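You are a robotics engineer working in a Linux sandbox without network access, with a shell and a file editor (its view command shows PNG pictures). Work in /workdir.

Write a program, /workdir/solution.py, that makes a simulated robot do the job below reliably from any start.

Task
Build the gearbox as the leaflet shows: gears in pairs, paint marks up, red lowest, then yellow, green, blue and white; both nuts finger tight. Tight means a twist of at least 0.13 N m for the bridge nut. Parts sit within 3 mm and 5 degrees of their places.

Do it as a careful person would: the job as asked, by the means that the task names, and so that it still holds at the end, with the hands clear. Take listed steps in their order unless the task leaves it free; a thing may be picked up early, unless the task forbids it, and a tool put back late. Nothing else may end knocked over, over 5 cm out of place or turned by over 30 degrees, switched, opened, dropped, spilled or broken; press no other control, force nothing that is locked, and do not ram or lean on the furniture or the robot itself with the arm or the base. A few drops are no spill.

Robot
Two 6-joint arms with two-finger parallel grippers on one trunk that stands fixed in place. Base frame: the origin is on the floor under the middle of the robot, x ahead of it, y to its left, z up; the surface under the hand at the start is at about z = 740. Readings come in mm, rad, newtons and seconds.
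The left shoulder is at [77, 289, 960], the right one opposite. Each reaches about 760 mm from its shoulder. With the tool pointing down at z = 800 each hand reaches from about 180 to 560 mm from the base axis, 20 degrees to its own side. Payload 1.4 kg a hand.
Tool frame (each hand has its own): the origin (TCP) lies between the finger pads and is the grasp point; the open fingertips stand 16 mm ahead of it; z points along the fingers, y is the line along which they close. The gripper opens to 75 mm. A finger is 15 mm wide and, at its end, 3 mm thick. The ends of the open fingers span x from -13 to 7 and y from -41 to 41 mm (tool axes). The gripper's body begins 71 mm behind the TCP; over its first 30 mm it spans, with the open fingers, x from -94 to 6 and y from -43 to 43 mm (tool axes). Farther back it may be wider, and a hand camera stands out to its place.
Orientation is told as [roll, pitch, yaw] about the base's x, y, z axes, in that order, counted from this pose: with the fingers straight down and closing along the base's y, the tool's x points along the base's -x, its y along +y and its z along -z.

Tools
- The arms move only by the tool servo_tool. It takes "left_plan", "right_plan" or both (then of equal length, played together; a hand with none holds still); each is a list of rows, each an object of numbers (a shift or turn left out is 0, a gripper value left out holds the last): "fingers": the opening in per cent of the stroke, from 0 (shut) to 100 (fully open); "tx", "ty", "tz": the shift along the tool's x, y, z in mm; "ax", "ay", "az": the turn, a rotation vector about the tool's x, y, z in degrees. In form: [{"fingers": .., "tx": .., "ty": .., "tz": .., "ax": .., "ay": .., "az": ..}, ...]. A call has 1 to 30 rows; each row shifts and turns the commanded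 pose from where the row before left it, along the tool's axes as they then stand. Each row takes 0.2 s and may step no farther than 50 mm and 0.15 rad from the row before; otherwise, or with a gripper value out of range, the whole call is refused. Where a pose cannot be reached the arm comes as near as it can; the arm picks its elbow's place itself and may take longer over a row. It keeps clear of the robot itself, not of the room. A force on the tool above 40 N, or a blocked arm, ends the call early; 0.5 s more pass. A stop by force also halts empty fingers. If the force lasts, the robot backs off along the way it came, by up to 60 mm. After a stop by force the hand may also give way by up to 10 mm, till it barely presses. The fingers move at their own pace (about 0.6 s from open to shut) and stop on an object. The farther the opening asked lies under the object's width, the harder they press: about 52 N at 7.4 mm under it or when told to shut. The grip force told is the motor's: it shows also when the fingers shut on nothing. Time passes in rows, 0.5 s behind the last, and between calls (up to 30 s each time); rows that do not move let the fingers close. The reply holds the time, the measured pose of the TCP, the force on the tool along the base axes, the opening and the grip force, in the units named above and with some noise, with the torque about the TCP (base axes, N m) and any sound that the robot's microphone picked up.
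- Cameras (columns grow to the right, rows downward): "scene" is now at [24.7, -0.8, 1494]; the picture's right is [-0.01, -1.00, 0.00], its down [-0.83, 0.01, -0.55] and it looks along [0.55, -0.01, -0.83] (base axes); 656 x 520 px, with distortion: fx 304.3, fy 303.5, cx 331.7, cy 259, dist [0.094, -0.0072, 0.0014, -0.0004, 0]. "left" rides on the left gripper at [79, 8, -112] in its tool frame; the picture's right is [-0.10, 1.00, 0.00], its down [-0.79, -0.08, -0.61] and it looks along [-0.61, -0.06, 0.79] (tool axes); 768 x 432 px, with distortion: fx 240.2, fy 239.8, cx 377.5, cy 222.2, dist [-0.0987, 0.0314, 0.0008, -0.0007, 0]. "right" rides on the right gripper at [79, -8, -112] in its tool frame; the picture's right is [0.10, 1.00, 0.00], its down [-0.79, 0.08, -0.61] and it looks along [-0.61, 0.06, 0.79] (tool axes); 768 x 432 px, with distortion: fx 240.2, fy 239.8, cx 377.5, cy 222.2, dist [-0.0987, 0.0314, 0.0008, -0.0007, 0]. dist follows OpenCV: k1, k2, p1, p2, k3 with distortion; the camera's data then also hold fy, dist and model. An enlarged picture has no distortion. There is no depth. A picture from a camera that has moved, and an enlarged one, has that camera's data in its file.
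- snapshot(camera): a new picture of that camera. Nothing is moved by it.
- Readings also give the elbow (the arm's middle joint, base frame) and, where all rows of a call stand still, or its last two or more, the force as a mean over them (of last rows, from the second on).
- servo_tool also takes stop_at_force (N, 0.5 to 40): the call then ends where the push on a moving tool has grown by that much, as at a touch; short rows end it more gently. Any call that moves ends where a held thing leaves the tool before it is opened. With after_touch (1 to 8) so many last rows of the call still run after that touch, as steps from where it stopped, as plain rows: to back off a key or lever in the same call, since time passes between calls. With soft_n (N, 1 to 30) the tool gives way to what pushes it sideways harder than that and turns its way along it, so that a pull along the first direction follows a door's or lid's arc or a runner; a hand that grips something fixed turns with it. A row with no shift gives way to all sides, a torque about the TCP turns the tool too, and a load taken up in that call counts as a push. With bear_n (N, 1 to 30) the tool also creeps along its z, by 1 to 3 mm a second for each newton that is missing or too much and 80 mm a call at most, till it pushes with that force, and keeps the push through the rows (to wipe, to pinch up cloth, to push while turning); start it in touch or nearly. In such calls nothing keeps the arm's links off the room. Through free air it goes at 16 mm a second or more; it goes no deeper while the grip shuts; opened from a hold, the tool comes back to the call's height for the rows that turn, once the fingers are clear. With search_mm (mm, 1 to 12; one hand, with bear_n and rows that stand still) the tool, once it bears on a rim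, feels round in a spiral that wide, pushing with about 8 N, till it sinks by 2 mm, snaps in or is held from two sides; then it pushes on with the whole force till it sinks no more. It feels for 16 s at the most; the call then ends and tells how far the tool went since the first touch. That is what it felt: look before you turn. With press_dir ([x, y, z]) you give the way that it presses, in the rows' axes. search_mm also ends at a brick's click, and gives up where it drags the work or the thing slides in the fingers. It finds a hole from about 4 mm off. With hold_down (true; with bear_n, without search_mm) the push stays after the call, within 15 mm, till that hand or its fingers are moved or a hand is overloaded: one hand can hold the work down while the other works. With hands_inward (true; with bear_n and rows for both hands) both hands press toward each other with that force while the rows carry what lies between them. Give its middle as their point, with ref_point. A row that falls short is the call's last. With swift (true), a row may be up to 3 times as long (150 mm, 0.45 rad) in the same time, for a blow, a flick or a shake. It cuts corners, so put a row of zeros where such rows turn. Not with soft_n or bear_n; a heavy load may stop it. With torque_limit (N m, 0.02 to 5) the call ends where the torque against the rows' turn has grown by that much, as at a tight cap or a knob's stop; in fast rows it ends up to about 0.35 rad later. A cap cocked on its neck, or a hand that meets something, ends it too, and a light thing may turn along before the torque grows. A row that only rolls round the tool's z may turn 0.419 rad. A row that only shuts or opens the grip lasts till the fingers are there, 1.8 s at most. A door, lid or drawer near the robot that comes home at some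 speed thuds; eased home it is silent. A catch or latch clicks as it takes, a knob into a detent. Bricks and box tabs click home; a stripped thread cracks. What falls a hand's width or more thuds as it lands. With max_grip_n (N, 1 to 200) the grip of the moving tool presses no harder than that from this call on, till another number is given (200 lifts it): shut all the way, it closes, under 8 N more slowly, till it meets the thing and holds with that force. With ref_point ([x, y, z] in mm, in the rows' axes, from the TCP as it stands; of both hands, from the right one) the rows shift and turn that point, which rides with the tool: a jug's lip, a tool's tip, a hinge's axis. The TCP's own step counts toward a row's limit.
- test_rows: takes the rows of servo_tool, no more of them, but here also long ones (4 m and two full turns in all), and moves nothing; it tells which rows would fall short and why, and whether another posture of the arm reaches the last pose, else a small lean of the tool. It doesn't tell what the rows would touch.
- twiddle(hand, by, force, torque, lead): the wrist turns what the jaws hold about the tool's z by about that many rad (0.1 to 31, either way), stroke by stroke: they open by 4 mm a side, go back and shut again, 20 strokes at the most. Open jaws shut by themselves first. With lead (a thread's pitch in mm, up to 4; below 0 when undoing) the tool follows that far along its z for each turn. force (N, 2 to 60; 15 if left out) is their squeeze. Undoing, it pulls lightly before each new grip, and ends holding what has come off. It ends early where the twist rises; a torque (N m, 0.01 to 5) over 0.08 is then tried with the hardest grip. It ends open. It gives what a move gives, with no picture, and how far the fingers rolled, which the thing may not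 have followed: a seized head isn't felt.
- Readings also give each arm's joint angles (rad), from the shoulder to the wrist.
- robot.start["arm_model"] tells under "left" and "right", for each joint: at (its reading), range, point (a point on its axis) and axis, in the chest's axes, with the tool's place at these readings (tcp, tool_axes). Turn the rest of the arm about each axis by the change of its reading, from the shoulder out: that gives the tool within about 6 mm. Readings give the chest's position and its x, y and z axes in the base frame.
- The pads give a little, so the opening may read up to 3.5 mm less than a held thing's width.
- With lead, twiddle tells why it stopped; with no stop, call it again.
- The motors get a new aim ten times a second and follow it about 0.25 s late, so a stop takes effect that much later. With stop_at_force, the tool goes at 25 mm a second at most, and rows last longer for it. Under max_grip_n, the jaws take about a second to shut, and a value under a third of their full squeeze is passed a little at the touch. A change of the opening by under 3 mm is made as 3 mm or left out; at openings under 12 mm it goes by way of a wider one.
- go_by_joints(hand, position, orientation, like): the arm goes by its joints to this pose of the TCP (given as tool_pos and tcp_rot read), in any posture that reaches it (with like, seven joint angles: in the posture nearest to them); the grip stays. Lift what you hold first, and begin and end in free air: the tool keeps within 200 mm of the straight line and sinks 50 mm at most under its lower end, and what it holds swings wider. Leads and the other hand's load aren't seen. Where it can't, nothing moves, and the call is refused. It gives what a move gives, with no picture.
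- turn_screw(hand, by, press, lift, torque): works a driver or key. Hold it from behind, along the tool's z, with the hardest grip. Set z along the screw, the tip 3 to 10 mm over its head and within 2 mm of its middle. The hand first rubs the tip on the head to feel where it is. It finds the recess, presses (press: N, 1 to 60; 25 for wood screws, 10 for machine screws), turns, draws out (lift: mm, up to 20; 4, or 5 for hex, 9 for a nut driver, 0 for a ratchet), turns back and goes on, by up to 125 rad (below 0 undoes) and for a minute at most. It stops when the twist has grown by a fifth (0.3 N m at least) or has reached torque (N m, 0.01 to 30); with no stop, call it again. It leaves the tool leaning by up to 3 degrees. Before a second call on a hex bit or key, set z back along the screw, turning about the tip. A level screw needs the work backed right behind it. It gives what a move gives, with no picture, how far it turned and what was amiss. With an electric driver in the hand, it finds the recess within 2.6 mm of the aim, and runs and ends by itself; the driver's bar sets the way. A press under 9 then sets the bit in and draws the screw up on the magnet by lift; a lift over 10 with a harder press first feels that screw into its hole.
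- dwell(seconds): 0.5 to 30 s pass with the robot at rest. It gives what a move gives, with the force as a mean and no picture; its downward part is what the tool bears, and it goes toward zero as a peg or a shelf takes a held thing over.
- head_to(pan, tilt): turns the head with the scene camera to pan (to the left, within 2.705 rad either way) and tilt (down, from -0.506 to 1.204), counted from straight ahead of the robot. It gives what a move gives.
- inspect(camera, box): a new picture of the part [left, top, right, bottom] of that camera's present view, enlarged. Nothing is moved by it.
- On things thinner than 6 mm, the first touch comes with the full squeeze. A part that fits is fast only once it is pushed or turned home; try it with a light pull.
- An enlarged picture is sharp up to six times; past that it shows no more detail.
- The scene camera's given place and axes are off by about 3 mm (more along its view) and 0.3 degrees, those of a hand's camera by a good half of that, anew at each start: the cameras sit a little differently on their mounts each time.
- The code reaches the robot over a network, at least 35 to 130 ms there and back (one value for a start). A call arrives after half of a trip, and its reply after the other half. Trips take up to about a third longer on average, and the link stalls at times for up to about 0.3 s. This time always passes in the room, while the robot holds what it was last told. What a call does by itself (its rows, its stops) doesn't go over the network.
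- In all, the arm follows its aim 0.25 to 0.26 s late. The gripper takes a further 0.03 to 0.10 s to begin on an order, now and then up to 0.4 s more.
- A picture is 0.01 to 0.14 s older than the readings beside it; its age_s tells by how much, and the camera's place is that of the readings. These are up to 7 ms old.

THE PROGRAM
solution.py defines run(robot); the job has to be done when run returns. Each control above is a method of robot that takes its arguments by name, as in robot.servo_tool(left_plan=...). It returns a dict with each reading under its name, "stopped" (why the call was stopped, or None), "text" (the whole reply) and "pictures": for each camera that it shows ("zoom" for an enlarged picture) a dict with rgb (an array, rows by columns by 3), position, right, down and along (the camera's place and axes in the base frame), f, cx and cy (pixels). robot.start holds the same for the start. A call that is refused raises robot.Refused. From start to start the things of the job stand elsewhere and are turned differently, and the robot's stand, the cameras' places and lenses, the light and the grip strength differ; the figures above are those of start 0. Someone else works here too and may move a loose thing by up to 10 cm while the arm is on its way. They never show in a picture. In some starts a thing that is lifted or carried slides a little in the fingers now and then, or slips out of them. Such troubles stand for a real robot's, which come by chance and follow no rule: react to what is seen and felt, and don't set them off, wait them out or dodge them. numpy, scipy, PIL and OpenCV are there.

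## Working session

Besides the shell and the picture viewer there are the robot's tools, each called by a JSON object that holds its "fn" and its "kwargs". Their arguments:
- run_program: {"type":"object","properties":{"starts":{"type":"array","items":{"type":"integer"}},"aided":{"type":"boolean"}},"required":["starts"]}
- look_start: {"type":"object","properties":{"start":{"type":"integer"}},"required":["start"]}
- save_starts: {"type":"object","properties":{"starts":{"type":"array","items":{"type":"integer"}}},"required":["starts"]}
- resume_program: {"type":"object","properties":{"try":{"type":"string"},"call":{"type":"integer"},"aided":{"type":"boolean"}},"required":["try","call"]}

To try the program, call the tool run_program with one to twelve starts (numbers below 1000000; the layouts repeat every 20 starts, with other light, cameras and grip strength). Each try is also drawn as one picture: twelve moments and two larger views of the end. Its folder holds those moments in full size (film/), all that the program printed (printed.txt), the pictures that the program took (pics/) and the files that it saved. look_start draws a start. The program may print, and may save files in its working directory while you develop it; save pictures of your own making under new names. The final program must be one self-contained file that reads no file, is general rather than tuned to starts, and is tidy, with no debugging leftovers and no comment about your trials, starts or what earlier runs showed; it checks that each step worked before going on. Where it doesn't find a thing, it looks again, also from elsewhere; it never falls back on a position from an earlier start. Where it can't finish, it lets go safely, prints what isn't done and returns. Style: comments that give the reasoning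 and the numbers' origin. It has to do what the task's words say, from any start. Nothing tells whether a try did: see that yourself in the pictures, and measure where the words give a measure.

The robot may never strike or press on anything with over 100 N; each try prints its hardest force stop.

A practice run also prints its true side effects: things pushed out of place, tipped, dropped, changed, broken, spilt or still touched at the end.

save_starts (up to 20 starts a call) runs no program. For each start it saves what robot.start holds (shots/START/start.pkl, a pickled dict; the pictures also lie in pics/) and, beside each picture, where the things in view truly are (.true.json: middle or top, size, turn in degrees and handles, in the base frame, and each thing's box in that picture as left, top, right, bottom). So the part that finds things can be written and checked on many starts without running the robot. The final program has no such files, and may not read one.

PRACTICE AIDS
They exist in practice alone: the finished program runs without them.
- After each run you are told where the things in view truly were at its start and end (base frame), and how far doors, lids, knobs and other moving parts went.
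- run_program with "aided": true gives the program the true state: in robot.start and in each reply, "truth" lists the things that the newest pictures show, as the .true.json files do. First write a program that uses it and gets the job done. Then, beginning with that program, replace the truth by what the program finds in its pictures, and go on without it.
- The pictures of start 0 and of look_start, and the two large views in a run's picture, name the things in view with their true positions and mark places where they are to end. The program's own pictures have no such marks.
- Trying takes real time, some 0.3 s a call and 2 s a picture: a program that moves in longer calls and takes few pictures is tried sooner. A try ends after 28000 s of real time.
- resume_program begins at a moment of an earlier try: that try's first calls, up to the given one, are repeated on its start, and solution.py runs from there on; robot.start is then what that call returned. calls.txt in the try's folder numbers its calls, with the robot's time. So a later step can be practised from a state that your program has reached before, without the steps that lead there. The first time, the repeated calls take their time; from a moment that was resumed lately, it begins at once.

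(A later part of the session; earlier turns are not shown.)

```bash
cd /workdir && cat src/65_handling.py src/70_steps.py
```

```text
# ------------------------------------------------------------------------------------------------
# Taking hold of a part and bringing it somewhere.
# ------------------------------------------------------------------------------------------------
FINGER_CORNER = vec(7, 0, 16)       # the fingertips' lowest point when the tool leans forward
LEANS = (0.15, 0.25, 0.35, 0.45, 0.55, 0.65, 0.8)
HOVER = 35.0                        # from this high over its grip the camera sees a part well
ROOMY = 12.0                        # clearance beyond which nothing is gained


class Held:
    """A part in the fingers: its pose in the tool's axes, the fingers' gap, and the pose in which this
    hand can put it back, if it has one."""

    def __init__(self, part, pose, gap, home=None):
        self.part, self.pose, self.gap, self.home = part, pose, gap, home

    def tool_for(self, point, R):
        """The tool pose, as near as may be to the axes R, that has the part upright at a point."""
        R = swing(R @ self.pose.axis, UP) @ R
        return point - R @ self.pose.p, R


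def grip_pose(part, R, point):
    """Where the tool goes to take an upright part with its top at a point: the fingertips' corner as
    deep as the part allows, and up to 4 mm before its axis.  A nut's flats need all of that; on a
    round part it is less the more the tool leans, so that the pads meet it over their height."""
    before = 4.0 if part.kind == "nut" else min(4.0, 1.8 * abs(R[2, 2]) / (norm(R[:2, 2]) + 1e-6))
    return point - (part.depth - 0.3) * UP - R @ FINGER_CORNER + before * unit(R[:, 0] * [1, 1, 0]), R


def upright_grip(part, R):
    """A function of a part's pose that gives the grip with these axes, turned to a nut's flats."""
    to_flats = lambda pose: wrap(yaw_of(pose.R) - yaw_of(R), part.shape.period) if part.shape.period else 0
    return lambda pose: grip_pose(part, turn(to_flats(pose) * UP) @ R, pose.p)


def best_yaw(arm, yaws, poses_at, gap, cylinders, sight=None):
    """The first of these yaws at which the poses leave ample room, else the roomiest.  From the
    first pose, no post may stand between the camera and the point in `sight`."""
    best = (-np.inf, yaws[0])
    for yaw in yaws:
        poses = poses_at(yaw)
        room = min(clearance(arm, poses, gap, cylinders), ROOMY)
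        if sight is not None:
            eye = poses[0][0] + poses[0][1] @ arm.mount[0]
            tall = cylinders[(cylinders[:, 3] > SHOULDER) & (np.linalg.norm(cylinders[:, :2] - sight[:2], axis=1) > 20)]
            room -= 8 * (distance(spheres_along(eye, sight, 15), tall) < 0)
        best = max(best, (room, yaw), key=lambda b: b[0])
        if room == ROOMY:
            break
    return best


def yaws_round(yaw, part=None):
    """Yaws to try, the nearest to this one first.  A nut can only be taken by its flats."""
    if part is None or not part.shape.period:
        return yaw + np.array(sorted(np.arange(-5, 6) * 0.25, key=abs))
    first = wrap(yaw_of(part.pose.R) - yaw, part.shape.period)
    return yaw + np.array(sorted(first + part.shape.period * np.arange(-1, 2), key=abs))


def column(pose, heights, way=UP):
    """A tool pose raised by these heights, square to its closing line, so that the fingers pass freely."""
    p, R = pose
    return [(p + height * unit(way - (way @ R[:, 1]) * R[:, 1]), R) for height in heights]


def approach(arm, part, lean, others, target=None, heights=(HOVER, 15, 0)):
    """The room that an arm has, and the tool's axes, for taking an upright part where it stands, or
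    for holding it at these heights over a target."""
    point, gap = (part.pose.p, part.width + 16) if target is None else (target, part.width + 10)
    room, yaw = best_yaw(arm, yaws_round(arm.bearing_of(point), part if target is None else None),
                         lambda yaw: column(grip_pose(part, tool_axes(yaw, lean), point), heights),
                         gap, others, at_height(point, BEARING_TOP))
    return room, tool_axes(yaw, lean)


def plan(bench, part, target, heights):
    """An arm, and the tool's axes for taking a part and for holding it at these heights over a
    target.  Both have the same lean, the least that reaches, so that the part stays upright."""
    options, others = [], bench.cylinders(part)
    for lean, arm in product(LEANS, bench.arms):
        room, R = approach(arm, part, lean, others, target, heights)
        if room >= 0:
            room_to_take, R_pick = approach(arm, part, lean, others)
            room = min(room, room_to_take)
        if room >= 0:
            options.append((room - 10 * lean, arm, R_pick, R))
        if room > 6:
            break
    if not options:
        raise Trouble(f"no hand has room and reach for the {part.name}")
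    best = max(options, key=lambda option: option[0])  # DEV
    note('plan', best[1].name, '%.1f' % best[0], 'lean %.2f' % np.arccos(-best[2][2, 2]), 'yaws', np.array([yaw_of(R) for R in best[2:]]))  # DEV
    return max(options, key=lambda option: option[0])[1:]


def observe_held(arm, part, pose, swings):
    """Where a held part is.  The ends of a long one are looked at one by one, the nearer first."""
    ends = [(part.shape, np.zeros(3), np.eye(3))]
    if part.kind == "bridge":
        ends = [(BRIDGE_END, vec(0, y, 0), turn(np.pi * (y > 0) * UP)) for y in STUD_AT.values()]
        ends.sort(key=lambda end: pose.point(end[1]) @ arm.R[:, 2])
    elif part.kind == "shaft":
        ends.append((shaft_foot_shape(part.bore, 60), -SHAFT_LENGTH * UP, np.eye(3)))
    supports = []
    for shape, origin, R in ends:
        pose = observe(arm, shape, pose.at(origin, R), np.outer(swings, arm.R[:, 1]))[0].at(-origin @ R, R.T)
        supports.append(pose.support)
        pose, swings = pose.loosened(0.15, 0.01), (0,)
    pose.support = min(supports[0], 2 * supports[-1])        # the far end is harder to see
    return pose


def check_hold(arm):
    """Measures how the part lies in the fingers: it may have slid, or swung about the closing line."""
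    held, arm.held = arm.held, None          # it does not hide itself
    part, tries = held.part, []
    for slide, swings in ((1.0, (0,)), (4.0, (0, -0.15, 0.15, -0.3, 0.3)), (8.0, (0, -0.2, 0.2, -0.45, 0.45))):
        prior = Pose(held.pose.point(part.middle), held.pose.R, (slide, 1.0, slide), 0.012, 0.02)
        prior.cov[4, 4] += (0.03 * slide) ** 2
        tries.append(observe_held(arm, part, prior.at(-part.middle).moved(arm.p, arm.R), swings))
        if tries[-1].support > 0.5:
            break
    arm.held, pose = held, max(tries, key=lambda pose: pose.support).seen_from(arm.p, arm.R)
    if pose.support < 0.25:
        raise Trouble(f"the {part.name} does not lie in the fingers as it should")
    note('held', held.part.name, pose.p - held.pose.p, np.degrees(turn_of(pose.R @ held.pose.R.T)), 'gap', arm.gap)  # DEV
    held.pose = pose


def as_gripped(part, pose):
    """The pose (tool axes) that the pads bring a part into: its flanks flat on them, and midway."""
    period = np.pi if part.shape.period > np.pi else part.shape.period
    closing = pose.R[1]                      # the closing line in the part's axes
    angle = np.arctan2(closing[1], closing[0])
    if period:                               # a bar's flanks face its x, a nut's corners do
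        angle -= wrap(angle - (period < np.pi) * period / 2, period)
    pose = pose.at(part.middle).moved(np.zeros(3), np.eye(3))
    pose.R = swing(pose.R @ heading(angle), vec(0, 1, 0)) @ pose.R
    pose.p[1] = 0
    return pose.at(-part.middle)


def close_on(arm, part, width):
    arm.set_fingers(0)
    if abs(arm.gap - width + 1) > 1: note('closed', arm.gap, width)  # DEV
    if not width - 4 < arm.gap < width + 2:      # the pads give a little
        raise Trouble(f"the fingers did not get hold of the {part.name}")


def ways_up(arm, heights):
    """Points at these heights over a hand's goal, then the same nearer to its shoulder.  A stretched arm
    must not rise straight: the friction of its joints would read as over 40 N on the tool."""
    p, backs = arm.goal[0], (15, 30) if arm.posture.q[2] < 0.63 else (0, 25)
    return [p + height * UP - back * heading(arm.bearing_of(p)) for back in backs for height in heights]


def pick(bench, arm, part, grip, lift, width=None, opening=None):
    """Looks at a part from close by, takes it and lifts it; `grip` gives the tool's pose for it."""
    width = width or part.width
    opening = opening or min(width + 16, STROKE)
    bench.travel(arm, *column(grip(part.pose), [HOVER])[0], opening=opening)
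    prior = Pose(part.pose.p, part.pose.R, (5, 5, 2.4), 0.012 if part.stands() else 0.03, 0.04)
    poses = column(grip(sight(arm, part, prior)), (10, 0))
    if clearance(arm, poses, opening, bench.cylinders(part), bend=0.55) < -4:
        raise Trouble(f"the hand has no room to take the {part.name} where it now is")
    p, R = poses[1]
    arm.go(*poses[0], step=8, learn=0.6)
    arm.go(p, step=4)
    if arm.p[2] > p[2] + 1:
        arm.go(p - 0.5 * UP, learn=0.6)
    st(arm, 'at')  # DEV
    if arm.p[2] > p[2] + 0.6 * part.depth:
        raise Trouble(f"the fingers do not get down beside the {part.name}")
    close_on(arm, part, width)
    pose = part.pose.seen_from(p, R) if part.overturned() else as_gripped(part, part.pose.seen_from(arm.p, arm.R))
    arm.held, arm.posture.load = Held(part, pose, arm.gap, pose.moved(p, R)), part.mass
    arm.go(ways_up(arm, [lift])[0], step=8, learn=0.3)
    if not part.overturned():
        check_hold(arm)


def vantage(bench, arm, point, R, sights):
    """The tool pose, as near as may be to that which holds the part at this point, from which the
    camera sees all of the points in `sights` past the part."""
    lens, (shift, axes) = copy(arm.lens), arm.true_mount()
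    ahead, aside = unit(-R[:, 0] * [1, 1, 0]), R[:, 1]
    steps = np.array(list(product(range(-100, 101, 10), range(-100, 101, 10), range(0, 81, 10))), float)
    for step in steps[np.argsort(np.linalg.norm(steps, axis=1), kind="stable")]:
        p, R = arm.held.tool_for(point + step @ [ahead, aside, UP], R)
        lens.pos, lens.R, lens.hand = p + R @ shift, R @ axes, (p, R, arm.gap, arm.held)
        if (lens.inside(lens.project(sights), 15).all() and not behind_hand(lens, sights).any()
                and clearance(arm, [(p, R)], arm.gap, *bench.around(arm)) > 8):
            note('vantage', step)  # DEV
            return p, R
    raise Trouble(f"the camera cannot see past the {arm.held.part.name}")


def misses(arm):
    """How far the held part's leads are from where the last move was to bring them."""
    leads = arm.held.pose.point(arm.held.part.leads)
    return arm.p + leads @ arm.R.T - arm.goal[0] - leads @ arm.goal[1].T


def line_up(arm, point, R, high, low):
    """Brings the held part upright over a point.  Each move lands about half a millimetre off at
    random, so it tries till one lands well, a little lower each time, which keeps the joints'
    friction as it will be on the way down."""
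    for height in np.linspace(high, low, 7):
        arm.go(*arm.held.tool_for(point + height * UP, R), step=8, learn=0.6)
        off = np.linalg.norm(misses(arm)[:, :2], axis=1).max()
        if off < 0.7:
            break
    note('line_up %.1f at %.0f' % (off, height))  # DEV


def lower(arm, point, R, step):
    """Takes the held part down to a point; returns by how much it stayed above it."""
    arm.go(*arm.held.tool_for(point, R), step=step)
    st(arm, 'lower')  # DEV
    return misses(arm)[:, 2].max()


def feel(arm, radius):
    """Takes a part that bears on a rim round a spiral, so that it finds its way in."""
    (p, R), t = arm.goal, np.linspace(0, 1, 24)
    arm.follow([(p + offset, R) for offset in (*(radius * np.sqrt(t)[:, None] * heading(6 * np.pi * t)), 0)])
    st(arm, 'feel')  # DEV


def release(arm, rise, way=UP):
    """Opens the fingers a little, and takes the hand up and away."""
    arm.held, arm.posture.load = None, 0.0
    arm.set_fingers(arm.gap + 11)
    arm.go(*arm.goal)
    arm.go(*column(arm.goal, [rise], way)[0], step=12)


def free_spots(bench, part):
    """Where the part's top would be on those spots that have room for it: a shaft's in its cup, the
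    others' between two places where rings have stood, which is sure to be on the mat."""
    if part.kind == "shaft":
        return [part.first_seen]
    others, cloud = bench.cylinders(part), points_of(part.blocks)
    spots = [ring.first_seen for ring in bench.kit.rings if ring.first_seen is not None]
    points = [at_height((a + b) / 2, MAT + part.height) for a, b in combinations_with_replacement(spots, 2)]
    return [point for point in points if distance(placed(cloud, point, np.eye(3)), others) > 12]


def set_down(bench, arm, pose):
    """Brings the held part to rest in a pose on the mat, or a shaft in its cup."""
    R = pose.R @ arm.held.pose.R.T
    p = pose.p - R @ arm.held.pose.p
    bench.travel(arm, p + HOVER * UP, R)
    arm.go(p + 6 * UP, step=6)
    arm.go(p - 1.5 * UP, step=2)
    if misses(arm)[:, 2].max() > 10:
        feel(arm, 5)
    arm.held.part.pose = pose
    release(arm, HOVER)


def stand_up(bench, arm, point, R):
    """Stands the held part at a point, with the tool's axes as near as may be to R."""
    set_down(bench, arm, Pose(point, arm.held.tool_for(point, R)[1] @ arm.held.pose.R))


def put_back(bench, arm):
    """Puts a held part where this hand took it from, or else on a free spot."""
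    if arm.held.home:
        return set_down(bench, arm, arm.held.home)
    part, lean = arm.held.part, np.arccos(-arm.held.pose.axis[2])
    for point in free_spots(bench, part):
        room, R = approach(arm, part, lean, bench.cylinders(part), point)
        if room > 6:
            return stand_up(bench, arm, point, R)
    raise Trouble(f"there is no spot to put the {part.name} down")


# ------------------------------------------------------------------------------------------------
# The leaflet's steps.  Each returns the arm that did it, with its hand just over the part.
# ------------------------------------------------------------------------------------------------
def sight_fixed(arm, part, shape=None):
    """Measures a part of the gearbox anew: the base is loose, and each arm errs in its own way."""
    return sight(arm, part, Pose(at_height(part.pose.p, part.level), shift=(3.5, 3.5, 1), tilt=0.008), shape)


def halo(point, radius):
    return point + radius * heading(np.arange(8) * np.pi / 4)


def nudges(R, steps=(0, 0, 2, -2, 3.5)):
    """Offsets toward the camera for one go after another: it errs most along its line of sight."""
    return np.outer(steps, unit(R[:, 0] * [1, 1, 0]))


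def set_shaft(bench, shaft):
    """Stands a shaft in its bearing, 25 mm deep."""
    over = lambda height: shaft.onto.pose.p + (SHAFT_LENGTH + height) * UP
    arm, R = fetch(bench, shaft, over(0), (35, 0, -26), lift=45)
    for nudge in nudges(R):
        bench.travel(arm, *arm.held.tool_for(over(38), R))
        sight(arm, shaft.onto, Pose(at_height(shaft.onto.pose.p, BEARING_TOP), shift=(4, 4, 1), tilt=0.005))
        check_hold(arm)
        line_up(arm, over(0) + nudge, R, 12, 5)
        if lower(arm, over(-13) + nudge, R, 3) < 8:
            break
        arm.go(*arm.held.tool_for(over(38), R), step=8)
        check_hold(arm)
    else:
        raise Trouble(f"the {shaft.name} does not enter its bearing")
    lower(arm, over(-25), R, 4)
    release(arm, 50)
    return arm


def thread_ring(bench, ring):
    """Puts a collar, gear or sleeve onto its shaft."""
    shaft = ring.onto
    # Heights of the ring's top over the shaft's: where it clears the studs, and where it is let go
    # to slide the rest of the way, since the gripper's body would come down on the shafts and posts.
    high, low = ring.height + 22, max(ring.level + 1 - SHAFT_TOP, -50)
    arm, R = fetch(bench, ring, shaft.pose.p, (high, 0, low), lift=25)
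    for nudge in nudges(R):
        bench.travel(arm, *vantage(bench, arm, shaft.pose.p + high * UP, R, halo(shaft.pose.p, shaft.bore + 4)))
        top = sight_fixed(arm, shaft).p
        check_hold(arm)
        arm.go(*arm.held.tool_for(top + (high - 4) * UP, R), step=15, learn=0.6)
        line_up(arm, top + nudge, R, ring.height + 11, ring.height + 4)
        if lower(arm, top + nudge + max(low, ring.height - 18) * UP, R, 3) < 11:
            break
        arm.go(*arm.held.tool_for(top + high * UP, R), step=8)
    else:
        raise Trouble(f"the {ring.name} does not go onto its shaft")
    lower(arm, top + low * UP, R, 8)
    release(arm, ring.height + 12 - low)
    return arm


def bar_grip(pose, way, lean, skew=0.0):
    """Where the tool goes to take the bridge across its middle, facing its small bush (way 1) or
    its large one (-1).  The jaws turn it into line with a hand that comes askew."""
    x, y, _ = way * pose.R[:, 1]
    R = swing(UP, pose.axis) @ tool_axes(np.arctan2(y, x) + skew, lean)
    return pose.point(BRIDGE_MIDDLE - 10.7 * UP) - R @ FINGER_CORNER, R


def skew_opening(skew):
    """The pads touch the bridge over 18 mm; 5 mm are left free on each side."""
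    return (BRIDGE_SIZE[0] + 18 * abs(np.sin(skew))) / np.cos(skew) + 10


def plan_bridge(bench, seat):
    """An arm and a grip that reach both the bridge and its seat, with as little skew as will do."""
    bridge, options = bench.kit.bridge, []
    others = bench.cylinders(bridge)
    for arm, lean in product(bench.arms, (0.65, 0.75, 0.8)):
        # The hand comes from its own side; the wrist cannot turn it round.
        way = 1 if arm.side * seat.R[1, 1] < 0 else -1
        if clearance(arm, column(bar_grip(seat, way, lean), (50, 0)), 54, others) < 0:
            continue
        for skew in np.arange(-0.45, 0.46, 0.075):
            turned = bridge.pose.at(BRIDGE_MIDDLE)
            turned.R = turn(skew * UP) @ turned.R
            room = min(ROOMY, distance(placed(points_of(bridge.blocks), turned.point(-BRIDGE_MIDDLE), turned.R), others),
                       clearance(arm, column(bar_grip(bridge.pose, way, lean, skew), (HOVER, 15, 0)),
                                 skew_opening(skew), others, bend=0.65))
            options.append((room - 20 * abs(skew) - 3 * lean, room, arm, way, lean, skew))
    if not options or max(option[1] for option in options) < 0:
        raise Trouble("no hand has room and reach for the bridge")
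    note('plan', max(options, key=lambda option: option[0]))  # DEV
    return max((option for option in options if option[1] >= 0), key=lambda option: option[0])[2:]


def lower_bridge(arm, seat, offset):
    """Takes the bridge down toward its seat; returns at what height over it the higher end is seen."""
    lower(arm, seat.p + offset, seat.R @ arm.held.pose.R.T, 3)
    check_hold(arm)
    leads = arm.held.part.leads
    note('height', (arm.held.pose.moved(arm.p, arm.R).point(leads) - seat.point(leads))[:, 2])  # DEV
    return np.max((arm.held.pose.moved(arm.p, arm.R).point(leads) - seat.point(leads))[:, 2])


def set_bridge(bench, bridge):
    """Lays the bridge over the studs and shafts."""
    seat, rise = bench.seat(bridge), STUD_TOP - SHOULDER
    arm, way, lean, skew = plan_bridge(bench, seat)
    pick(bench, arm, bridge, lambda pose: bar_grip(pose, way, lean, skew), 35, opening=skew_opening(skew))
    axes = lambda: seat.R @ arm.held.pose.R.T
    for nudge in nudges(axes(), (0, 0, 1, -1, 0)):
        tips = np.vstack([halo(stud.pose.p, 10) for stud in bench.kit.studs])
        bench.travel(arm, *vantage(bench, arm, seat.p + (rise + 18) * UP, axes(), tips))
        for stud in bench.kit.studs:
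            sight_fixed(arm, stud)
        note('studs apart', norm(bench.kit.studs[0].pose.p - bench.kit.studs[1].pose.p))  # DEV
        seat = bench.seat(bridge)
        check_hold(arm)
        arm.go(*arm.held.tool_for(seat.p + (rise + 16) * UP, axes()), step=15, learn=0.6)
        line_up(arm, seat.p + nudge, axes(), rise + 11, rise + 4)
        # It has to pass the studs' tips freely.  The shafts may lean and bind in the bushes; the soft
        # arm pushes with some 0.3 N for each mm that it is sent under the seat.
        if lower_bridge(arm, seat, nudge + (rise - 10) * UP) < rise - 4 and any(
                lower_bridge(arm, seat, -depth * UP) < 2.5 for depth in (3, 15, 28)):
            break
        arm.go(*arm.held.tool_for(seat.p + (rise + 18) * UP, axes()), step=5)
    else:
        raise Trouble("the bridge does not go onto its seat")
    arm.go(*arm.held.tool_for(seat.p, axes()), step=5)
    release(arm, HOVER)
    return arm
```

```bash
cd /workdir && cat src/90_job.py src/75_nuts.py src/45_parts.py dev.py off.py
```

```text
# ------------------------------------------------------------------------------------------------
# The job, with its checks, and what is done when a step goes wrong.
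# ------------------------------------------------------------------------------------------------
STEPS = {"shaft": set_shaft, "ring": thread_ring, "gear": thread_ring, "bridge": set_bridge, "nut": start_nut}
ATTEMPTS = 6


def check_place(bench, arm, part):
    """Makes sure by sight that a part sits in its place; a nut may be anywhere on the thread."""
    part.forget()
    seat, is_nut = bench.seat(part), part.kind == "nut"
    play, spins = (NUT_TRAVEL / 2, np.arange(-2, 4) * np.pi / 18) if is_nut else (0.0, [0.0])
    prior = Pose(seat.p + play * UP, seat.R, (2, 2, 1.5 + play / 2), 0.015, 0.5 if is_nut else 0.02)
    pose = sight(arm, part, prior, part.seated, np.outer(spins, UP))
    note('seated', pose.p - seat.p, np.degrees(turn_of(pose.R)))  # DEV
    if abs(pose.p[2] - prior.p[2]) > 3 + play:
        raise Trouble(f"the {part.name} does not sit down in its place")
    part.placed = True


def build(bench, part):
    if not part.placed:
        bench.survey()
        if not part.pose:
            raise Trouble(f"the {part.name} is not to be found")
        arm = STEPS[part.kind](bench, part)
        check_place(bench, arm, part)
        bench.park(arm)
    if part.kind == "nut":
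        tighten(bench, part)


def withdraw(bench, arm):
    """Gets a hand out of the work, and what it still holds back to where it was taken."""
    arm.rest()
    arm.goal, arm.bias = (arm.p, arm.R), np.zeros(6)     # a touch may have falsified the bias
    if arm.held and arm.gap < arm.held.gap - 4:
        arm.held, arm.posture.load = None, 0.0
    if not arm.held:
        if norm(arm.p - arm.parking[0]) < 40:
            return arm.anchor()
        arm.set_fingers(arm.gap + 10)
    ways = ways_up(arm, range(25, 151, 25))
    arm.go(next((p for p in ways if clearance(arm, [(p, arm.R)], arm.gap, *bench.around(arm), bend=0.5) > 8),
                ways[0]), step=8)
    if arm.held:
        put_back(bench, arm)
    bench.park(arm)


def recover(bench, part):
    """Clears the hands away after a trouble.  A part that was lost near its place may have got there;
    else it has to be found anew."""
    place = bench.seat(part).point(part.middle) if bench.calibrated else None
    look = bench.calibrated and (not part.pose or any(norm((arm.p - place)[:2]) < 80 for arm in bench.arms))
    for arm in bench.arms:
        withdraw(bench, arm)
    if look or not part.placed:
        part.forget()
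    if look:
        arm = bench.overlook(place)
        with suppress(Trouble):
            check_place(bench, arm, part)
        bench.park(arm)


def let_go(bench, arm):
    """Leaves the work for good.  What cannot be put back is lowered till it rests on something."""
    with suppress(Trouble):
        withdraw(bench, arm)
    if arm.held:
        with suppress(Trouble):
            while arm.p[2] < arm.goal[0][2] + 6 and arm.goal[0][2] > MAT:
                arm.go(arm.goal[0] - 8 * UP, step=4)
        with suppress(Trouble):
            release(arm, HOVER)


def run(robot):
    work(Bench(robot))


def work(bench, first=0):
    for index, part in enumerate(bench.kit.order):
        if index < first: continue  # DEV
        for attempt in range(ATTEMPTS):
            note('==', index, part.name, '%.0f' % time.process_time())  # DEV
            checkpoint(bench, 'cp')  # DEV
            try:
                if attempt:
                    recover(bench, part)
                if not bench.calibrated:
                    bench.prepare()
                build(bench, part)
                break
            except Trouble as trouble:
                note('TROUBLE', trouble, [(arm.p, arm.gap) for arm in bench.arms], part.pose and part.pose.p)  # DEV
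                print(f"{part.name}: {trouble}"[:110])
        else:
            for arm in bench.arms:
                let_go(bench, arm)
            print("Not done:", ", ".join(part.name for part in bench.kit.order[index:]))
            return
    print("The gearbox is built, and both nuts are tight.")


# ------------------------------------------------------------------------------------------------
# The nuts.  At the studs' height the wrist cannot point straight down, which twiddle would need, so
# the leaning hand swings round the stud, a third of a turn at a time.
# ------------------------------------------------------------------------------------------------
SWING = 2 * np.pi / 3 + 0.1      # with a little to spare, so that each stroke finds a pair of flats
NUT_TRAVEL = 9.0                 # from where the threads meet to the bridge
# Stops on torque count what lies beyond the joints' friction.  0.13 N m is asked; the jaws would be
# wedged open by the nut's corners at about 0.6.
TOUCH_TORQUE, TIGHT_TORQUE = 0.15, 0.35


def plan_strokes(bench, nut):
    """An arm, the least lean at which it can swing round a stud, and the yaw where a swing begins."""
    others, yaws = bench.cylinders(nut), np.arange(-2.2, 2.21, 0.1)
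    span = int(np.ceil(SWING / 0.1)) + 3
    for lean, arm in product(LEANS, bench.arms):
        free = [clearance(arm, column(grip_pose(nut, tool_axes(yaw, lean), nut.onto.pose.p), (25, -3)),
                          nut.width + 10, others) > 2 for yaw in yaws]
        middles = yaws[np.convolve(free, np.ones(span), "same") == span]
        if len(middles):
            note('plan', arm.name, lean, np.degrees(middles[[0, -1]]))  # DEV
            return arm, lean, np.median(middles) + SWING / 2
    raise Trouble("no hand can swing round the stud")


def pass_over(bench, nut, taker, lean):
    """Stands a nut on a spot where the taker reaches it, near the middle, so that the other hand does too."""
    others = bench.cylinders(nut)
    for point in sorted(free_spots(bench, nut), key=lambda point: abs(point[1])):
        if approach(taker, nut, lean, others, point)[0] > 6:
            arm, R = fetch(bench, nut, point, (HOVER, 0), lift=25)
            stand_up(bench, arm, point, R)
            return bench.park(arm)
    raise Trouble(f"there is no spot to pass the {nut.name} over")


def start_nut(bench, nut):
    """Puts a nut on the tip of its stud, which goes 6 mm into it before the threads meet."""
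    stud, (arm, lean, yaw) = nut.onto, plan_strokes(bench, nut)
    if not nut.stands() or approach(arm, nut, lean, bench.cylinders(nut))[0] < 0:
        pass_over(bench, nut, arm, lean)
    room, R_pick = approach(arm, nut, lean, bench.cylinders(nut))
    if room < 0:
        raise Trouble(f"the {arm.name} hand has no room to take the {nut.name}")
    pick(bench, arm, nut, upright_grip(nut, R_pick), lift=25)
    R = tool_axes(yaw - 0.1, lean)
    for nudge in nudges(R, (0.7, 0.7, 1.7, -0.3, 2.7)):      # the fit puts a stud's tip 0.7 mm too far off
        bench.travel(arm, *vantage(bench, arm, stud.pose.p + 25 * UP, R, halo(stud.pose.p, 8)))
        top = sight_fixed(arm, stud, STUD_TIP).p
        check_hold(arm)
        arm.go(*arm.held.tool_for(top + 25 * UP, R), step=15, learn=0.6)
        line_up(arm, top + nudge + NUT_HEIGHT * UP, R, 9, 3)
        if lower(arm, top + nudge + 4 * UP, R, 2) > 4.5:
            feel(arm, 2)
        check_hold(arm)
        pose = arm.held.pose.moved(arm.p, arm.R)
        note('nut on', pose.p - top, np.degrees(turn_of(pose.R)))  # DEV
        if pose.p[2] < top[2] + NUT_HEIGHT - 4 and pose.axis[2] > np.cos(0.1):
            break
        arm.go(*arm.held.tool_for(top + 25 * UP, R), step=5)
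    else:
        raise Trouble(f"the {nut.name} does not go onto its stud")
    release(arm, 20)
    return arm


def stroke(arm, nut, lean, last, torque, pace):
    """Turns the gripped nut clockwise to this yaw of the hand, at `pace` rad a row, bearing down a
    little.  Returns how far the hand got, and whether the torque stopped it."""
    first = yaw_of(arm.goal[1])
    count = min(int((first - last) / pace) + 1, 24)          # one call: each has its own zero torque
    turns = min(first - last, count * pace) * np.arange(1, count + 1) / count
    stopped = False
    try:
        arm.follow([grip_pose(nut, tool_axes(first - angle, lean), nut.pose.p - (1 + PITCH * angle / (2 * np.pi)) * UP)
                    for angle in turns], torque_limit=torque)
    except Trouble as trouble:
        stopped = "torque" in str(trouble)
    angle = first - yaw_of(arm.R)
    nut.pose = Pose(nut.pose.p - PITCH * angle / (2 * np.pi) * UP, turn(-angle * UP) @ nut.pose.R)
    note('stroke %.0f' % np.degrees(angle), arm.torque, arm.gap, arm.reply['stopped'])  # DEV
    return angle, stopped


def regrip(arm, nut, lean, yaw):
    """Swings the open hand back round a nut on its stud to this yaw, and takes it by the next flats."""
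    def swing_back():
        first, last = yaw_of(arm.goal[1]), yaw - (yaw - yaw_of(nut.pose.R)) % nut.shape.period
        arm.follow([grip_pose(nut, tool_axes(first + t * (last - first), lean), nut.pose.p)
                    for t in eased(int(abs(last - first) / 0.12) + 1)], learn=0.5)

    swing_back()
    p, _ = grip_pose(nut, arm.goal[1], sight(arm, nut, Pose(nut.pose.p, nut.pose.R, 1.5, 0.03, 0.1)).p)
    if abs(wrap(yaw_of(nut.pose.R) - yaw_of(arm.R), nut.shape.period)) > 0.12:
        swing_back()
    else:
        arm.goal = p, arm.goal[1]
    arm.settle(2)
    close_on(arm, nut, nut.width + 0.7)      # the pads may meet the flats a little askew


def tighten(bench, nut):
    """Screws a nut down its stud, and tightens it."""
    arm, lean, yaw = plan_strokes(bench, nut)
    R = tool_axes(yaw - 0.5, lean)
    bench.travel(arm, *grip_pose(nut, R, nut.pose.p + 20 * UP), opening=nut.width + 10)
    arm.go(*grip_pose(nut, R, sight(arm, nut, Pose(nut.pose.p, nut.pose.R, 2.5, 0.02, 0.1)).p), step=5, learn=0.6)
    # The way down takes 18 strokes.  Once the nut has touched, slow strokes tighten it, till one is
    # stopped by the torque after hardly more than the pads' and the wrist's give.
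    seat, touched = bench.seat(nut).p[2], False
    for _ in range(36):
        regrip(arm, nut, lean, yaw)
        note('nut', nut.pose.p - nut.onto.pose.p, np.degrees(turn_of(nut.pose.R)))  # DEV
        slow = touched and nut.pose.p[2] < seat + 3
        angle, stopped = stroke(arm, nut, lean, yaw - SWING, *((TIGHT_TORQUE, 0.03) if slow else (TOUCH_TORQUE, 0.1)))
        arm.set_fingers(nut.width + 10)
        if slow and stopped and angle < 0.6:
            break
        touched = slow or stopped
    else:
        raise Trouble(f"the {nut.name} does not get tight")
    arm.go(arm.goal[0] + HOVER * UP, step=10)
    bench.park(arm)


# ------------------------------------------------------------------------------------------------
# The kit's parts.  Their sizes were measured in the hand cameras' pictures.
# ------------------------------------------------------------------------------------------------
MAT = 752.0                  # the mat's top; the frame is levelled so that it lies there
THIN, THICK = 8.5, 11.0      # the shafts' radii
SHAFT_LENGTH = 155.0
BEARING_TOP, SHAFT_TOP, STUD_TOP = MAT + 30, MAT + 160, MAT + 174
SHOULDER, BRIDGE_TOP = MAT + 146.5, MAT + 158.5      # the bridge lies on the posts' shoulders
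# The base and the bridge have their origin on the thick shaft's axis and y toward the thin one's.
SHAFT_AT, STUD_AT = {THIN: 62.0, THICK: 0.0}, {THIN: 125.0, THICK: -75.0}
BRIDGE_MIDDLE, BRIDGE_SIZE = vec(0, 25, 0), vec(44, 232, 12)
NUT_FLATS, NUT_HEIGHT, PITCH = 17.0, 13.0, 1.5


def prism(corners, height):
    """The top and upright edges of a prism over these corners, given counter-clockwise."""
    corners = np.array(corners, float)
    following = np.roll(corners, -1, 0)
    sides = unit(np.cross(following - corners, UP))
    return ([(a, b, UP, side) for a, b, side in zip(corners, following, sides)]
            + [(a, a - height * UP, m, n) for a, m, n in zip(corners, sides, np.roll(sides, 1, 0))])


def gear_shape(bore, pitch_radius):
    return Shape([(bore + 1.5, 0, 1), (bore + 6.0, 0, -1)],
                 [(bore + 0.5, bore + 6.5, -7, 0), (bore + 0.5, pitch_radius + 2, -19, -7)], silhouettes=False)


def toothed_shape(bore, teeth):
    """A gear as seen from any side.  The teeth are trapezoids, 2 pi mm apart on the pitch circle."""
    corners = np.array([(teeth + out) * heading((2 * np.pi * k + along) / teeth) for k in range(teeth)
                        for out, along in ((-2.45, -1.9), (1.55, -0.85), (1.55, 0.85), (-2.45, 1.9))])
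    lines = [(a + z * UP, b + z * UP, way * UP, way * UP)
             for a, b in zip(corners, np.roll(corners, -1, 0)) for z, way in ((-7.5, 1), (-19, -1))]
    lines += [(tip - 7.5 * UP, tip - 19 * UP, unit(tip), unit(tip)) for tip in corners[1::4]]
    return Shape([*gear_shape(bore, teeth).rims, (bore + 1.0, -19, 0)],
                 [(bore + 0.5, bore + 6.5, -7, 0), (bore + 0.5, teeth - 2.5, -19, -7.5)], lines,
                 silhouettes=False, period=2 * np.pi / teeth)


def ring_shape(bore, radius, height):
    return Shape([(bore + 1.0, 0, 1), (radius - 0.4, 0, -1), (radius, 0.4 - height, 0)],
                 [(bore + 0.6, radius, -height, 0)])


def shaft_top_shape(radius, length):
    return Shape([(radius - 2, 0, -1), (radius, -2, 0)], [(-1, radius, -length, -2)])


def shaft_foot_shape(radius, length):
    return Shape([(radius, 2, 0)], [(-1, radius, 2, length)])


def shaft_shape(radius):
    """A shaft as seen from any side; it is told in pieces so that its flanks count the most."""
    cuts = np.linspace(2 - SHAFT_LENGTH, -2, 6)
    return Shape([(radius - 2, 0, 0), (radius, -2, 0), (radius, cuts[0], 0), (radius - 2, -SHAFT_LENGTH, 0)],
                 [(-1, radius, low, high) for low, high in zip(cuts, cuts[1:])])


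def bearing_shape(bore):
    return Shape([(bore + 4.05, 0, 1), (bore + 8.95, 0, -1)])


STUD_SHAPE = Shape([(4, 0, -1), (5, -1.8, 0), (8.7, -27, 0)], [(-1, 5, -27, -1.5), (-1, 9, -50, -27.5)])
STUD_TIP = Shape(STUD_SHAPE.rims[:2], [(-1, 5, -15, -1.5)])      # what stands out of the bridge
NUT_SHAPE = Shape([(5.25, 0, 1), (11, -12.7, 0), (5.25, -13, 0)], [(5, 8.4, -11, 0), (5, 11, -13, -11)],
                  prism(NUT_FLATS / np.sqrt(3) * heading(np.arange(6) * np.pi / 3), 10.5),
                  silhouettes=False, period=np.pi / 3)
BRIDGE_SHAPE = Shape([(radius, 1, 0, y) for bore, y in SHAFT_AT.items() for radius in (bore + 0.7, bore + 5.6)]
                     + [(6.3, 0, 0, y) for y in STUD_AT.values()],
                     lines=prism(BRIDGE_MIDDLE + BRIDGE_SIZE / 2 * [[1, 1, 0], [-1, 1, 0], [-1, -1, 0], [1, -1, 0]], 12),
                     period=2 * np.pi)
# Either end of the bridge, from the middle of its stud hole, with y toward the other end.
BRIDGE_END = Shape([(6.3, 0, 0)], lines=prism([(-22, 60, 0), (-22, -16, 0), (22, -16, 0), (22, 60, 0)], 12)[:3])

# Top faces as the cameras show them: a colour, and the range of its brightest channel.
TINTS = {"red": ((200, 70, 68), 60, 255), "yellow": ((205, 180, 55), 70, 255),
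< truncated lines 312-344 >
... > np.cos(0.09) and abs(self.pose.p[2] - MAT - self.height) < 4

    def overturned(self):
        return self.pose is not None and self.pose.axis[2] < np.cos(1.0)

    def outline(self):
        return self.seated if self.placed else self.whole if self.overturned() else self.shape

    def forget(self):
        """Has it looked for anew."""
        if self.pose:
            self.last_seen, self.pose, self.placed = self.pose.point(self.centre), None, False


def steel(radius, bore, height):
    """The mass (kg) of a steel ring."""
    return 7.85e-6 * np.pi * (radius ** 2 - bore ** 2) * height


def ring(name, bore, radius, height, tint):
    return Part("ring", name, ring_shape(bore, radius, height), height, 2 * radius, height - 1, tint, bore + 3,
                [(0, radius, -height, 0)], bore, steel(radius, bore, height))


def gear(name, bore, teeth, tint):
    """The gears are of module 2, so the number of teeth is also the pitch radius.  They are taken
    by the hub, which stands 7 mm high."""
    return Part("gear", name, gear_shape(bore, teeth), 19, 2 * bore + 13, 7, tint, bore + 3.7,
                [(0, teeth + 2, -19, -7), (0, bore + 6.5, -7, 0)], bore, steel(teeth - 1, bore, 12), teeth,
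                toothed_shape(bore, teeth))


def side_of_kit(bore, size, finish):
    """The bearing, shaft, rings, stud and nut of one side of the gearbox, from the bottom up."""
    bearing = Part("bearing", f"{size} bearing", bearing_shape(bore), BEARING_TOP - MAT, 0, 0, "black", bore + 6.5,
                   [(0, bore + 18.5, -30, 0)], bore).belongs(None, SHAFT_AT[bore], BEARING_TOP)
    shaft = Part("shaft", f"{size} shaft", shaft_top_shape(bore, 120), SHAFT_LENGTH, 2 * bore, 30, "steel", 3,
                 [(0, bore, -SHAFT_LENGTH, 0)], bore, steel(bore, 0, SHAFT_LENGTH), whole=shaft_shape(bore))
    shaft.belongs(bearing, SHAFT_AT[bore], SHAFT_TOP, shaft_top_shape(bore, 12))
    rings = [ring(f"{size} collar", bore, bore + 8, 8, "brass"),
             *(gear(f"{tint} {finish} gear", bore, teeth if bore == THIN else 62 - teeth, tint)
               for tint, teeth in (("red", 18), ("yellow", 22), ("green", 26), ("blue", 30), ("white", 34))),
             ring(f"{size} sleeve", bore, bore + 5.5, 12, "black")]
    for part, level in zip(rings, BEARING_TOP + np.cumsum([part.height for part in rings])):
        hiding = [*part.shape.tubes, (-1, bore + 1, 0, SHAFT_TOP - level)]
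        part.belongs(shaft, SHAFT_AT[bore], level, Shape(part.shape.rims, hiding, silhouettes=False))
    stud = Part("stud", f"stud by the {size} shaft", STUD_SHAPE, STUD_TOP - MAT, 0, 0, "steel", 2,
                [(0, 5, -50, 0), (0, 9, -STUD_TOP + MAT, SHOULDER - STUD_TOP)]).belongs(None, STUD_AT[bore], STUD_TOP)
    nut = Part("nut", f"nut by the {size} shaft", NUT_SHAPE, NUT_HEIGHT, NUT_FLATS, 9, "brass", 7, [(0, 11, -13, 0)],
               mass=0.02).belongs(stud, STUD_AT[bore], BRIDGE_TOP + NUT_HEIGHT)
    bearing.placed = stud.placed = True      # they are of a piece with the base
    return bearing, shaft, rings, stud, nut


class Kit:
    """All the parts; `order` is that in which the leaflet has them put in place."""

    def __init__(self):
        self.bearings, self.shafts, rings, self.studs, self.nuts = zip(side_of_kit(THIN, "thin", "bright"),
                                                                       side_of_kit(THICK, "thick", "dark"))
        self.rings = [part for pair in zip(*rings) for part in pair]
        self.gears = [part for part in self.rings if part.kind == "gear"]
        self.bridge = Part("bridge", "bridge", BRIDGE_SHAPE, 12, 44, 11, "brass", THICK + 3.2,
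                           [(y, 24, -12, 0) for y in np.linspace(-72, 122, 11)], mass=0.27).belongs(None, 0, BRIDGE_TOP)
        self.bridge.leads = np.array([(0, y, -12) for y in STUD_AT.values()])
        self.order = [*self.shafts, *self.rings, self.bridge, *self.nuts]
        self.parts = [*self.bearings, *self.studs, *self.order]
import pickle, time, os
def save(name,obj): pickle.dump(obj,open(name+'.pkl','wb'))
np.set_printoptions(precision=2,suppress=True,linewidth=170)
def dump_arms(arms):
    return {a.name:{k:v for k,v in a.__dict__.items() if k not in('robot',)} for a in arms}
def load_arms(robot,d):
    out=[]
    for h in ('left','right'):
        a=Arm.__new__(Arm);a.__dict__.update(d[h]);a.robot=robot;a.read(robot.start) if h+'_tool_pos' in robot.start else None;out.append(a)
    return out
import io
class _P(pickle.Pickler):
    def persistent_id(s,o):
        if type(o).__name__=='Robot' or type(o).__name__=='Spy': return 'robot'
    def reducer_override(s,o):
        if isinstance(o,type) or not (type(o).__name__ in globals() and globals()[type(o).__name__] is type(o)) or type(o).__module__.split('.')[0] in('numpy','scipy'): return NotImplemented
        d=dict(o.__dict__)
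        if type(o).__name__=='View': d.pop('image')
        return (dict,(),None,None,iter([('__cls__',type(o).__name__),('d',d)]))
def save(name,obj):
    with open(name+'.pkl','wb') as f: _P(f).dump(obj)
def restore(path,robot=None):
    u=pickle.Unpickler(open(path,'rb'));u.persistent_load=lambda i:robot;memo={}
    def conv(o):
        if id(o) in memo: return memo[id(o)]
        if isinstance(o,dict) and '__cls__' in o:
            c=globals()[o['__cls__']];n=c.__new__(c);memo[id(o)]=n
            n.__dict__.update({k:conv(v) for k,v in o['d'].items()})
            if o['__cls__']=='View': n.image=n.rgb.astype(np.float32)
            return n
        if isinstance(o,dict): return {k:conv(v) for k,v in o.items()}
        if isinstance(o,(list,tuple)): return type(o)(conv(v) for v in o)
        return o
    o=u.load();return conv(o)
def cube(c,r): return np.array(c)+r*np.array([[i,j,k] for i in(-1,1) for j in(-1,1) for k in(-1,1)])
def overlay(v,items,s=1.0,text=''):
    im=v.rgb[...,::-1].copy()
    for shape,pose in items:
        for u in visible_edges(shape,v,pose.p,pose.R)[1]: cv2.circle(im,tuple(np.int32(np.round(u*16))),16,(255,0,255),-1,cv2.LINE_AA,4)
    if s!=1: im=cv2.resize(im,None,fx=s,fy=s,interpolation=cv2.INTER_AREA)
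    cv2.putText(im,text,(3,14),0,0.5,(0,255,0));return im
def rim_misses(shape,v,pose):
    out=[]
    for rim in shape.rims:
        one=Shape([rim],shape.tubes,silhouettes=False);P,u,n,f=visible_edges(one,v,pose.p,pose.R)
        if len(P)<8: out.append(np.nan);continue
        m,c=nearest_edges(v,u,n,f,max(.4*v.scale(pose.p),1.3))
        ctr=pose.point([0,sum(rim[3:]),rim[1]]);k=np.sum((v.project(P+0.01*unit(P-ctr))-u)*n,1)/0.01
        w=c*k*k;out.append(np.sum(c*k*m)/w.sum())
    return np.array(out)

_N=[0]
def note(*a):
    with open('log.txt','a') as f: print(*a,file=f)
_observe=observe
def observe(arm,shape,prior,turns=((0,0,0),)):
    pose,view=_observe(arm,shape,prior,turns);_N[0]+=1
    os.makedirs('obs',exist_ok=True)
    cv2.imwrite('obs/%03d.jpg'%_N[0],overlay(view,[(shape,pose)],0.5,'%d %.2f'%(_N[0],pose.support)))
    if os.path.exists('/workdir/KEEP'): save('obs/%03d'%_N[0],(shape,prior,turns,view,pose))
    note('  obs',_N[0],'%.2f'%pose.support,pose.p,'d',pose.p-prior.p,np.degrees(turn_of(pose.R)),'t %.0f'%arm.reply['clock'])
    return pose,view
def st(a,t=''): note('  ',t,'err',a.p-a.goal[0],'rot',np.degrees(turn_of(a.R@a.goal[1].T)),'F',a.force,'gap',a.gap)
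def checkpoint(bench,name):
    t=bench.robot.dwell(seconds=0.5)['clock']
    if name=='cp': name='cp%d'%t
    save(name,bench);note('checkpoint',name)
def trace():
    old=Arm.play
    def play(a,rows,**o):
        try: old(a,rows,**o)
        finally:
            extra=[l for l in a.reply['text'].split('\n') if not l.startswith(('right_','left_','chest','head','clock'))]
            note('     play',len(rows),'q',np.round(a.posture.q,2),'bias',np.round(1e3*a.bias),'err',a.p-a.goal[0],'F',a.force,a.gap,extra)
    Arm.play=play

def carry_on(robot,path,first,trouble=False):
    b=refresh(restore(path,robot))
    for a in b.arms: a.read(robot.start)
    if b.reference is None and not trouble: b.reference=scene_tiles(robot,1,2)
    if trouble: recover(b,b.kit.order[first])
    work(b,first)

def resume(robot,path):
    b=refresh(restore(path,robot))
    for a in b.arms: a.read(robot.start)
    return b
def drop(b,part,where,yaw,lean,roll=0.0):
    """dev: takes a part and lets it fall with the hand turned so"""
    if part is b.kit.bridge:
        arm,way,l,skew=plan_bridge(b,b.seat(part));pick(b,arm,part,lambda pose:bar_grip(pose,way,l,skew),35,opening=skew_opening(skew));R=turn(yaw*UP)@arm.goal[1]@turn(vec(roll,lean,0))
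    else:
        arm,Rp,R=plan(b,part,part.pose.p,(HOVER,0))
        if roll: Rp=max((approach(arm,part,l,b.cylinders(part)) for l in (0.7,0.6)),key=lambda a:a[0]>1)[1]
        pick(b,arm,part,upright_grip(part,Rp),lift=45)
        R=tool_axes(arm.bearing_of(where)+yaw,lean)@turn(vec(0,0,roll))
    b.travel(arm,where+60*UP,R@turn(vec(0,0,-roll)));arm.go(where+60*UP,R);arm.go(where,R)
    arm.held=None;arm.posture.load=0.0;part.forget()
    arm.set_fingers(75);arm.go(arm.p+60*UP);arm.go(arm.goal[0],R@turn(vec(0,0,-roll)))
    b.park(arm)

_L=[0];_T=[None]
def located(part,view,area,viewpoint,value):
    _L[0]+=1;os.makedirs('loc',exist_ok=True)
    pose=part.pose
    note('locate',_L[0],part.name,np.round(area),viewpoint,'%.2f'%value,pose and pose.point(part.centre),pose and 'tilt %.0f'%np.degrees(np.arccos(pose.axis[2])))
    save('loc/%03d'%_L[0],(part.name,view,area,_T[0]))
    cv2.imwrite('loc/%03d.jpg'%_L[0],overlay(view,[(part.whole,pose)] if pose else [],1,'%d %s %.2f'%(_L[0],part.name,value)))
def refresh(b):
    """dev: an old checkpoint's state in the present classes"""
    K=Kit()
    for new,old in zip(K.parts,b.kit.parts): new.pose,new.placed,new.last_seen=old.pose,old.placed,getattr(old,'last_seen',None)
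    for new,old in zip(K.parts,b.kit.parts): new.first_seen=getattr(old,'first_seen',None)
    if hasattr(b,'cups'):
        for p,c in zip(K.shafts,b.cups): p.first_seen=vec(*c[:2],MAT+SHAFT_LENGTH)
        for p,c in zip(K.rings,b.spots): p.first_seen=c+p.height*UP
        del b.cups
    b.kit=K;b.reference=getattr(b,'reference',None);b.dev=[]
    return b

def practise(b,first,last,drops):
    """dev: the job from first to last, letting these parts fall once: index -> (where, yaw, lean, roll)"""
    global build
    real=build
    def build(bench,part):
        k=bench.kit.order.index(part)
        if k>last: raise SystemExit
        if k in drops:
            bench.survey();where,*rest=drops.pop(k);drop(bench,part,vec(*where),*rest)
            t=bench.robot.snapshot(camera='scene').get('truth') or []
            t=t['things'] if isinstance(t,dict) else t
            note('DROPPED',[(x['name'],x['centre'],x['tilt']) for x in t if x.get('tilt',0)>2 and x['centre'][2]<830])
            raise Trouble('dropped')
        real(bench,part)
    try: work(b,first)
    except SystemExit: pass

def truth_of(robot):
    t=robot.snapshot(camera='scene').get('truth') or []
    _T[0]=t['things'] if isinstance(t,dict) else t;return _T[0]
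def juggle(b,part,count,seed,zs=(940,1000),leans=(1.4,1.7)):
    """dev: lets a part fall again and again, and takes it up each time"""
    rng=np.random.default_rng(seed)
    for k in range(count+1):
        note('== juggle',part.name,k,'%.0f'%time.process_time());checkpoint(b,'cp')
        try:
            b.survey()
            if not part.pose: note('LOST');b.kit.order.remove(part);return
            if k==count: return
            target=vec(400,0,940)
            arm,R=fetch(b,part,target,(35,0),45)
            b.travel(arm,*arm.held.tool_for(vec(430,arm.side*230,1000),R))
            for _ in range(200):
                where=vec(rng.uniform(430,500),arm.side*rng.uniform(200,270),rng.uniform(*zs));R=tool_axes(arm.bearing_of(where)+rng.uniform(-.3,.3),rng.uniform(*leans))
                if clearance(arm,[(where,R)],75,*b.around(arm))>10: break
            b.travel(arm,where,R);arm.held=None;arm.posture.load=0.0;part.forget()
            arm.set_fingers(75);arm.go(arm.p+30*UP);b.park(arm)
            note('DROPPED',[(x['name'],x['centre'],x['tilt']) for x in truth_of(b.robot) if x.get('tilt',0)>2 and x['centre'][2]<830])
        except Trouble as t:
            note('TROUBLE',t)
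            for a in b.arms: withdraw(b,a)
            part.forget()
def lay(b,part,xy,tilt,az):
    """dev: lays a standing part down so, by a handover in reverse"""
    R=turn(az*UP)@turn(vec(0,tilt,0));z=MAT-((points_of(part.blocks)[:,:3]-part.centre)@R[2]).min()
    target=Pose(vec(*xy,z)-R@part.centre,R);others=b.cylinders(part)
    B,A=b.arms if xy[1]>0 else b.arms[::-1]
    lean=0.55;width,grips=waist_grips(part)
    for merit,grip in sorted(ranked(B,target,grips,width,others),key=lambda o:-o[0]-6*o[1][1][2,2])[:12]:
        if found:=meetings(b,B,A,part,grip,width,lean): break
    pose,top=found[0]
    pick(b,A,part,upright_grip(part,approach(A,part,lean,others)[1]),45)
    b.travel(A,*fixed(top)(pose));A.settle(1)
    p,R=fixed(grip)(pose);d=A.p+A.R@A.held.pose.p-pose.p;p=p+d
    b.travel(B,p-60*R[:,2],R,opening=min(width+16,75));B.go(p-20*R[:,2],learn=.6,step=8);B.go(p,step=4,learn=.6);B.settle(1)
    B.set_fingers(0);note('reverse',B.gap,width)
    B.held,A.held=Held(part,Pose(pose.p+d,pose.R).seen_from(p,R),B.gap),None
    for arm,load in ((B,part.mass),(A,0.)): arm.posture.load=load;arm.go(*arm.goal)
    A.set_fingers(part.width+14);A.go(*column(A.goal,[70],pose.axis)[0],step=8);b.park(A)
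    set_down(b,B,target);b.park(B);part.forget()
    note('LAID',[(x['name'],x['centre'],x['tilt']) for x in truth_of(b.robot) if x.get('tilt',0)>2 and x['centre'][2]<830])
def tip(b,part,xy,first,last,z,yaw=0.0):
    """dev: takes a standing part, tips it over by the wrist and lets it fall from low down"""
    arm=b.arms[int(xy[1]<0)];room,Rp=approach(arm,part,first,b.cylinders(part))
    pick(b,arm,part,upright_grip(part,Rp),lift=45)
    where=vec(*xy,z);R=tool_axes(arm.bearing_of(where)+yaw,last);note('tip',room,clearance(arm,[(where,R)],40,b.cylinders(part)))
    b.travel(arm,where+30*UP,R);arm.go(where,R,step=5)
    arm.held=None;arm.posture.load=0.0;part.forget()
    arm.set_fingers(arm.gap+16);arm.go(arm.p+60*UP);b.park(arm)
    note('DROPPED',[(x['name'],x['centre'],x['tilt']) for x in truth_of(b.robot) if x.get('tilt',0)>2 and x['centre'][2]<830])
exec(open('/workdir/lib.py').read()+open('/workdir/dev.py').read())
import glob,json,sys
from plot import *
def bgr(v): return (v.rgb if hasattr(v,'rgb') else np.clip(v,0,255).astype(np.uint8))[...,::-1].copy()
def last(name): return sorted(glob.glob('/workdir/runs/*/'+name))[-1]
TRUE={t['name']:t for t in json.load(open('/workdir/shots/0/pics/000_scene.true.json'))['things']}
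def draw(im,v,P,col=(255,0,255),closed=False,s=1):
    uv=(v.project(P)+0.5)*s-0.5
    cv2.polylines(im,[np.int32(np.round(uv.reshape(-1,2)*16))],closed,col,1,cv2.LINE_AA,4)
def circ(c,r,n=60): return np.array(c,float)+r*heading(np.linspace(0,2*np.pi,n))
```

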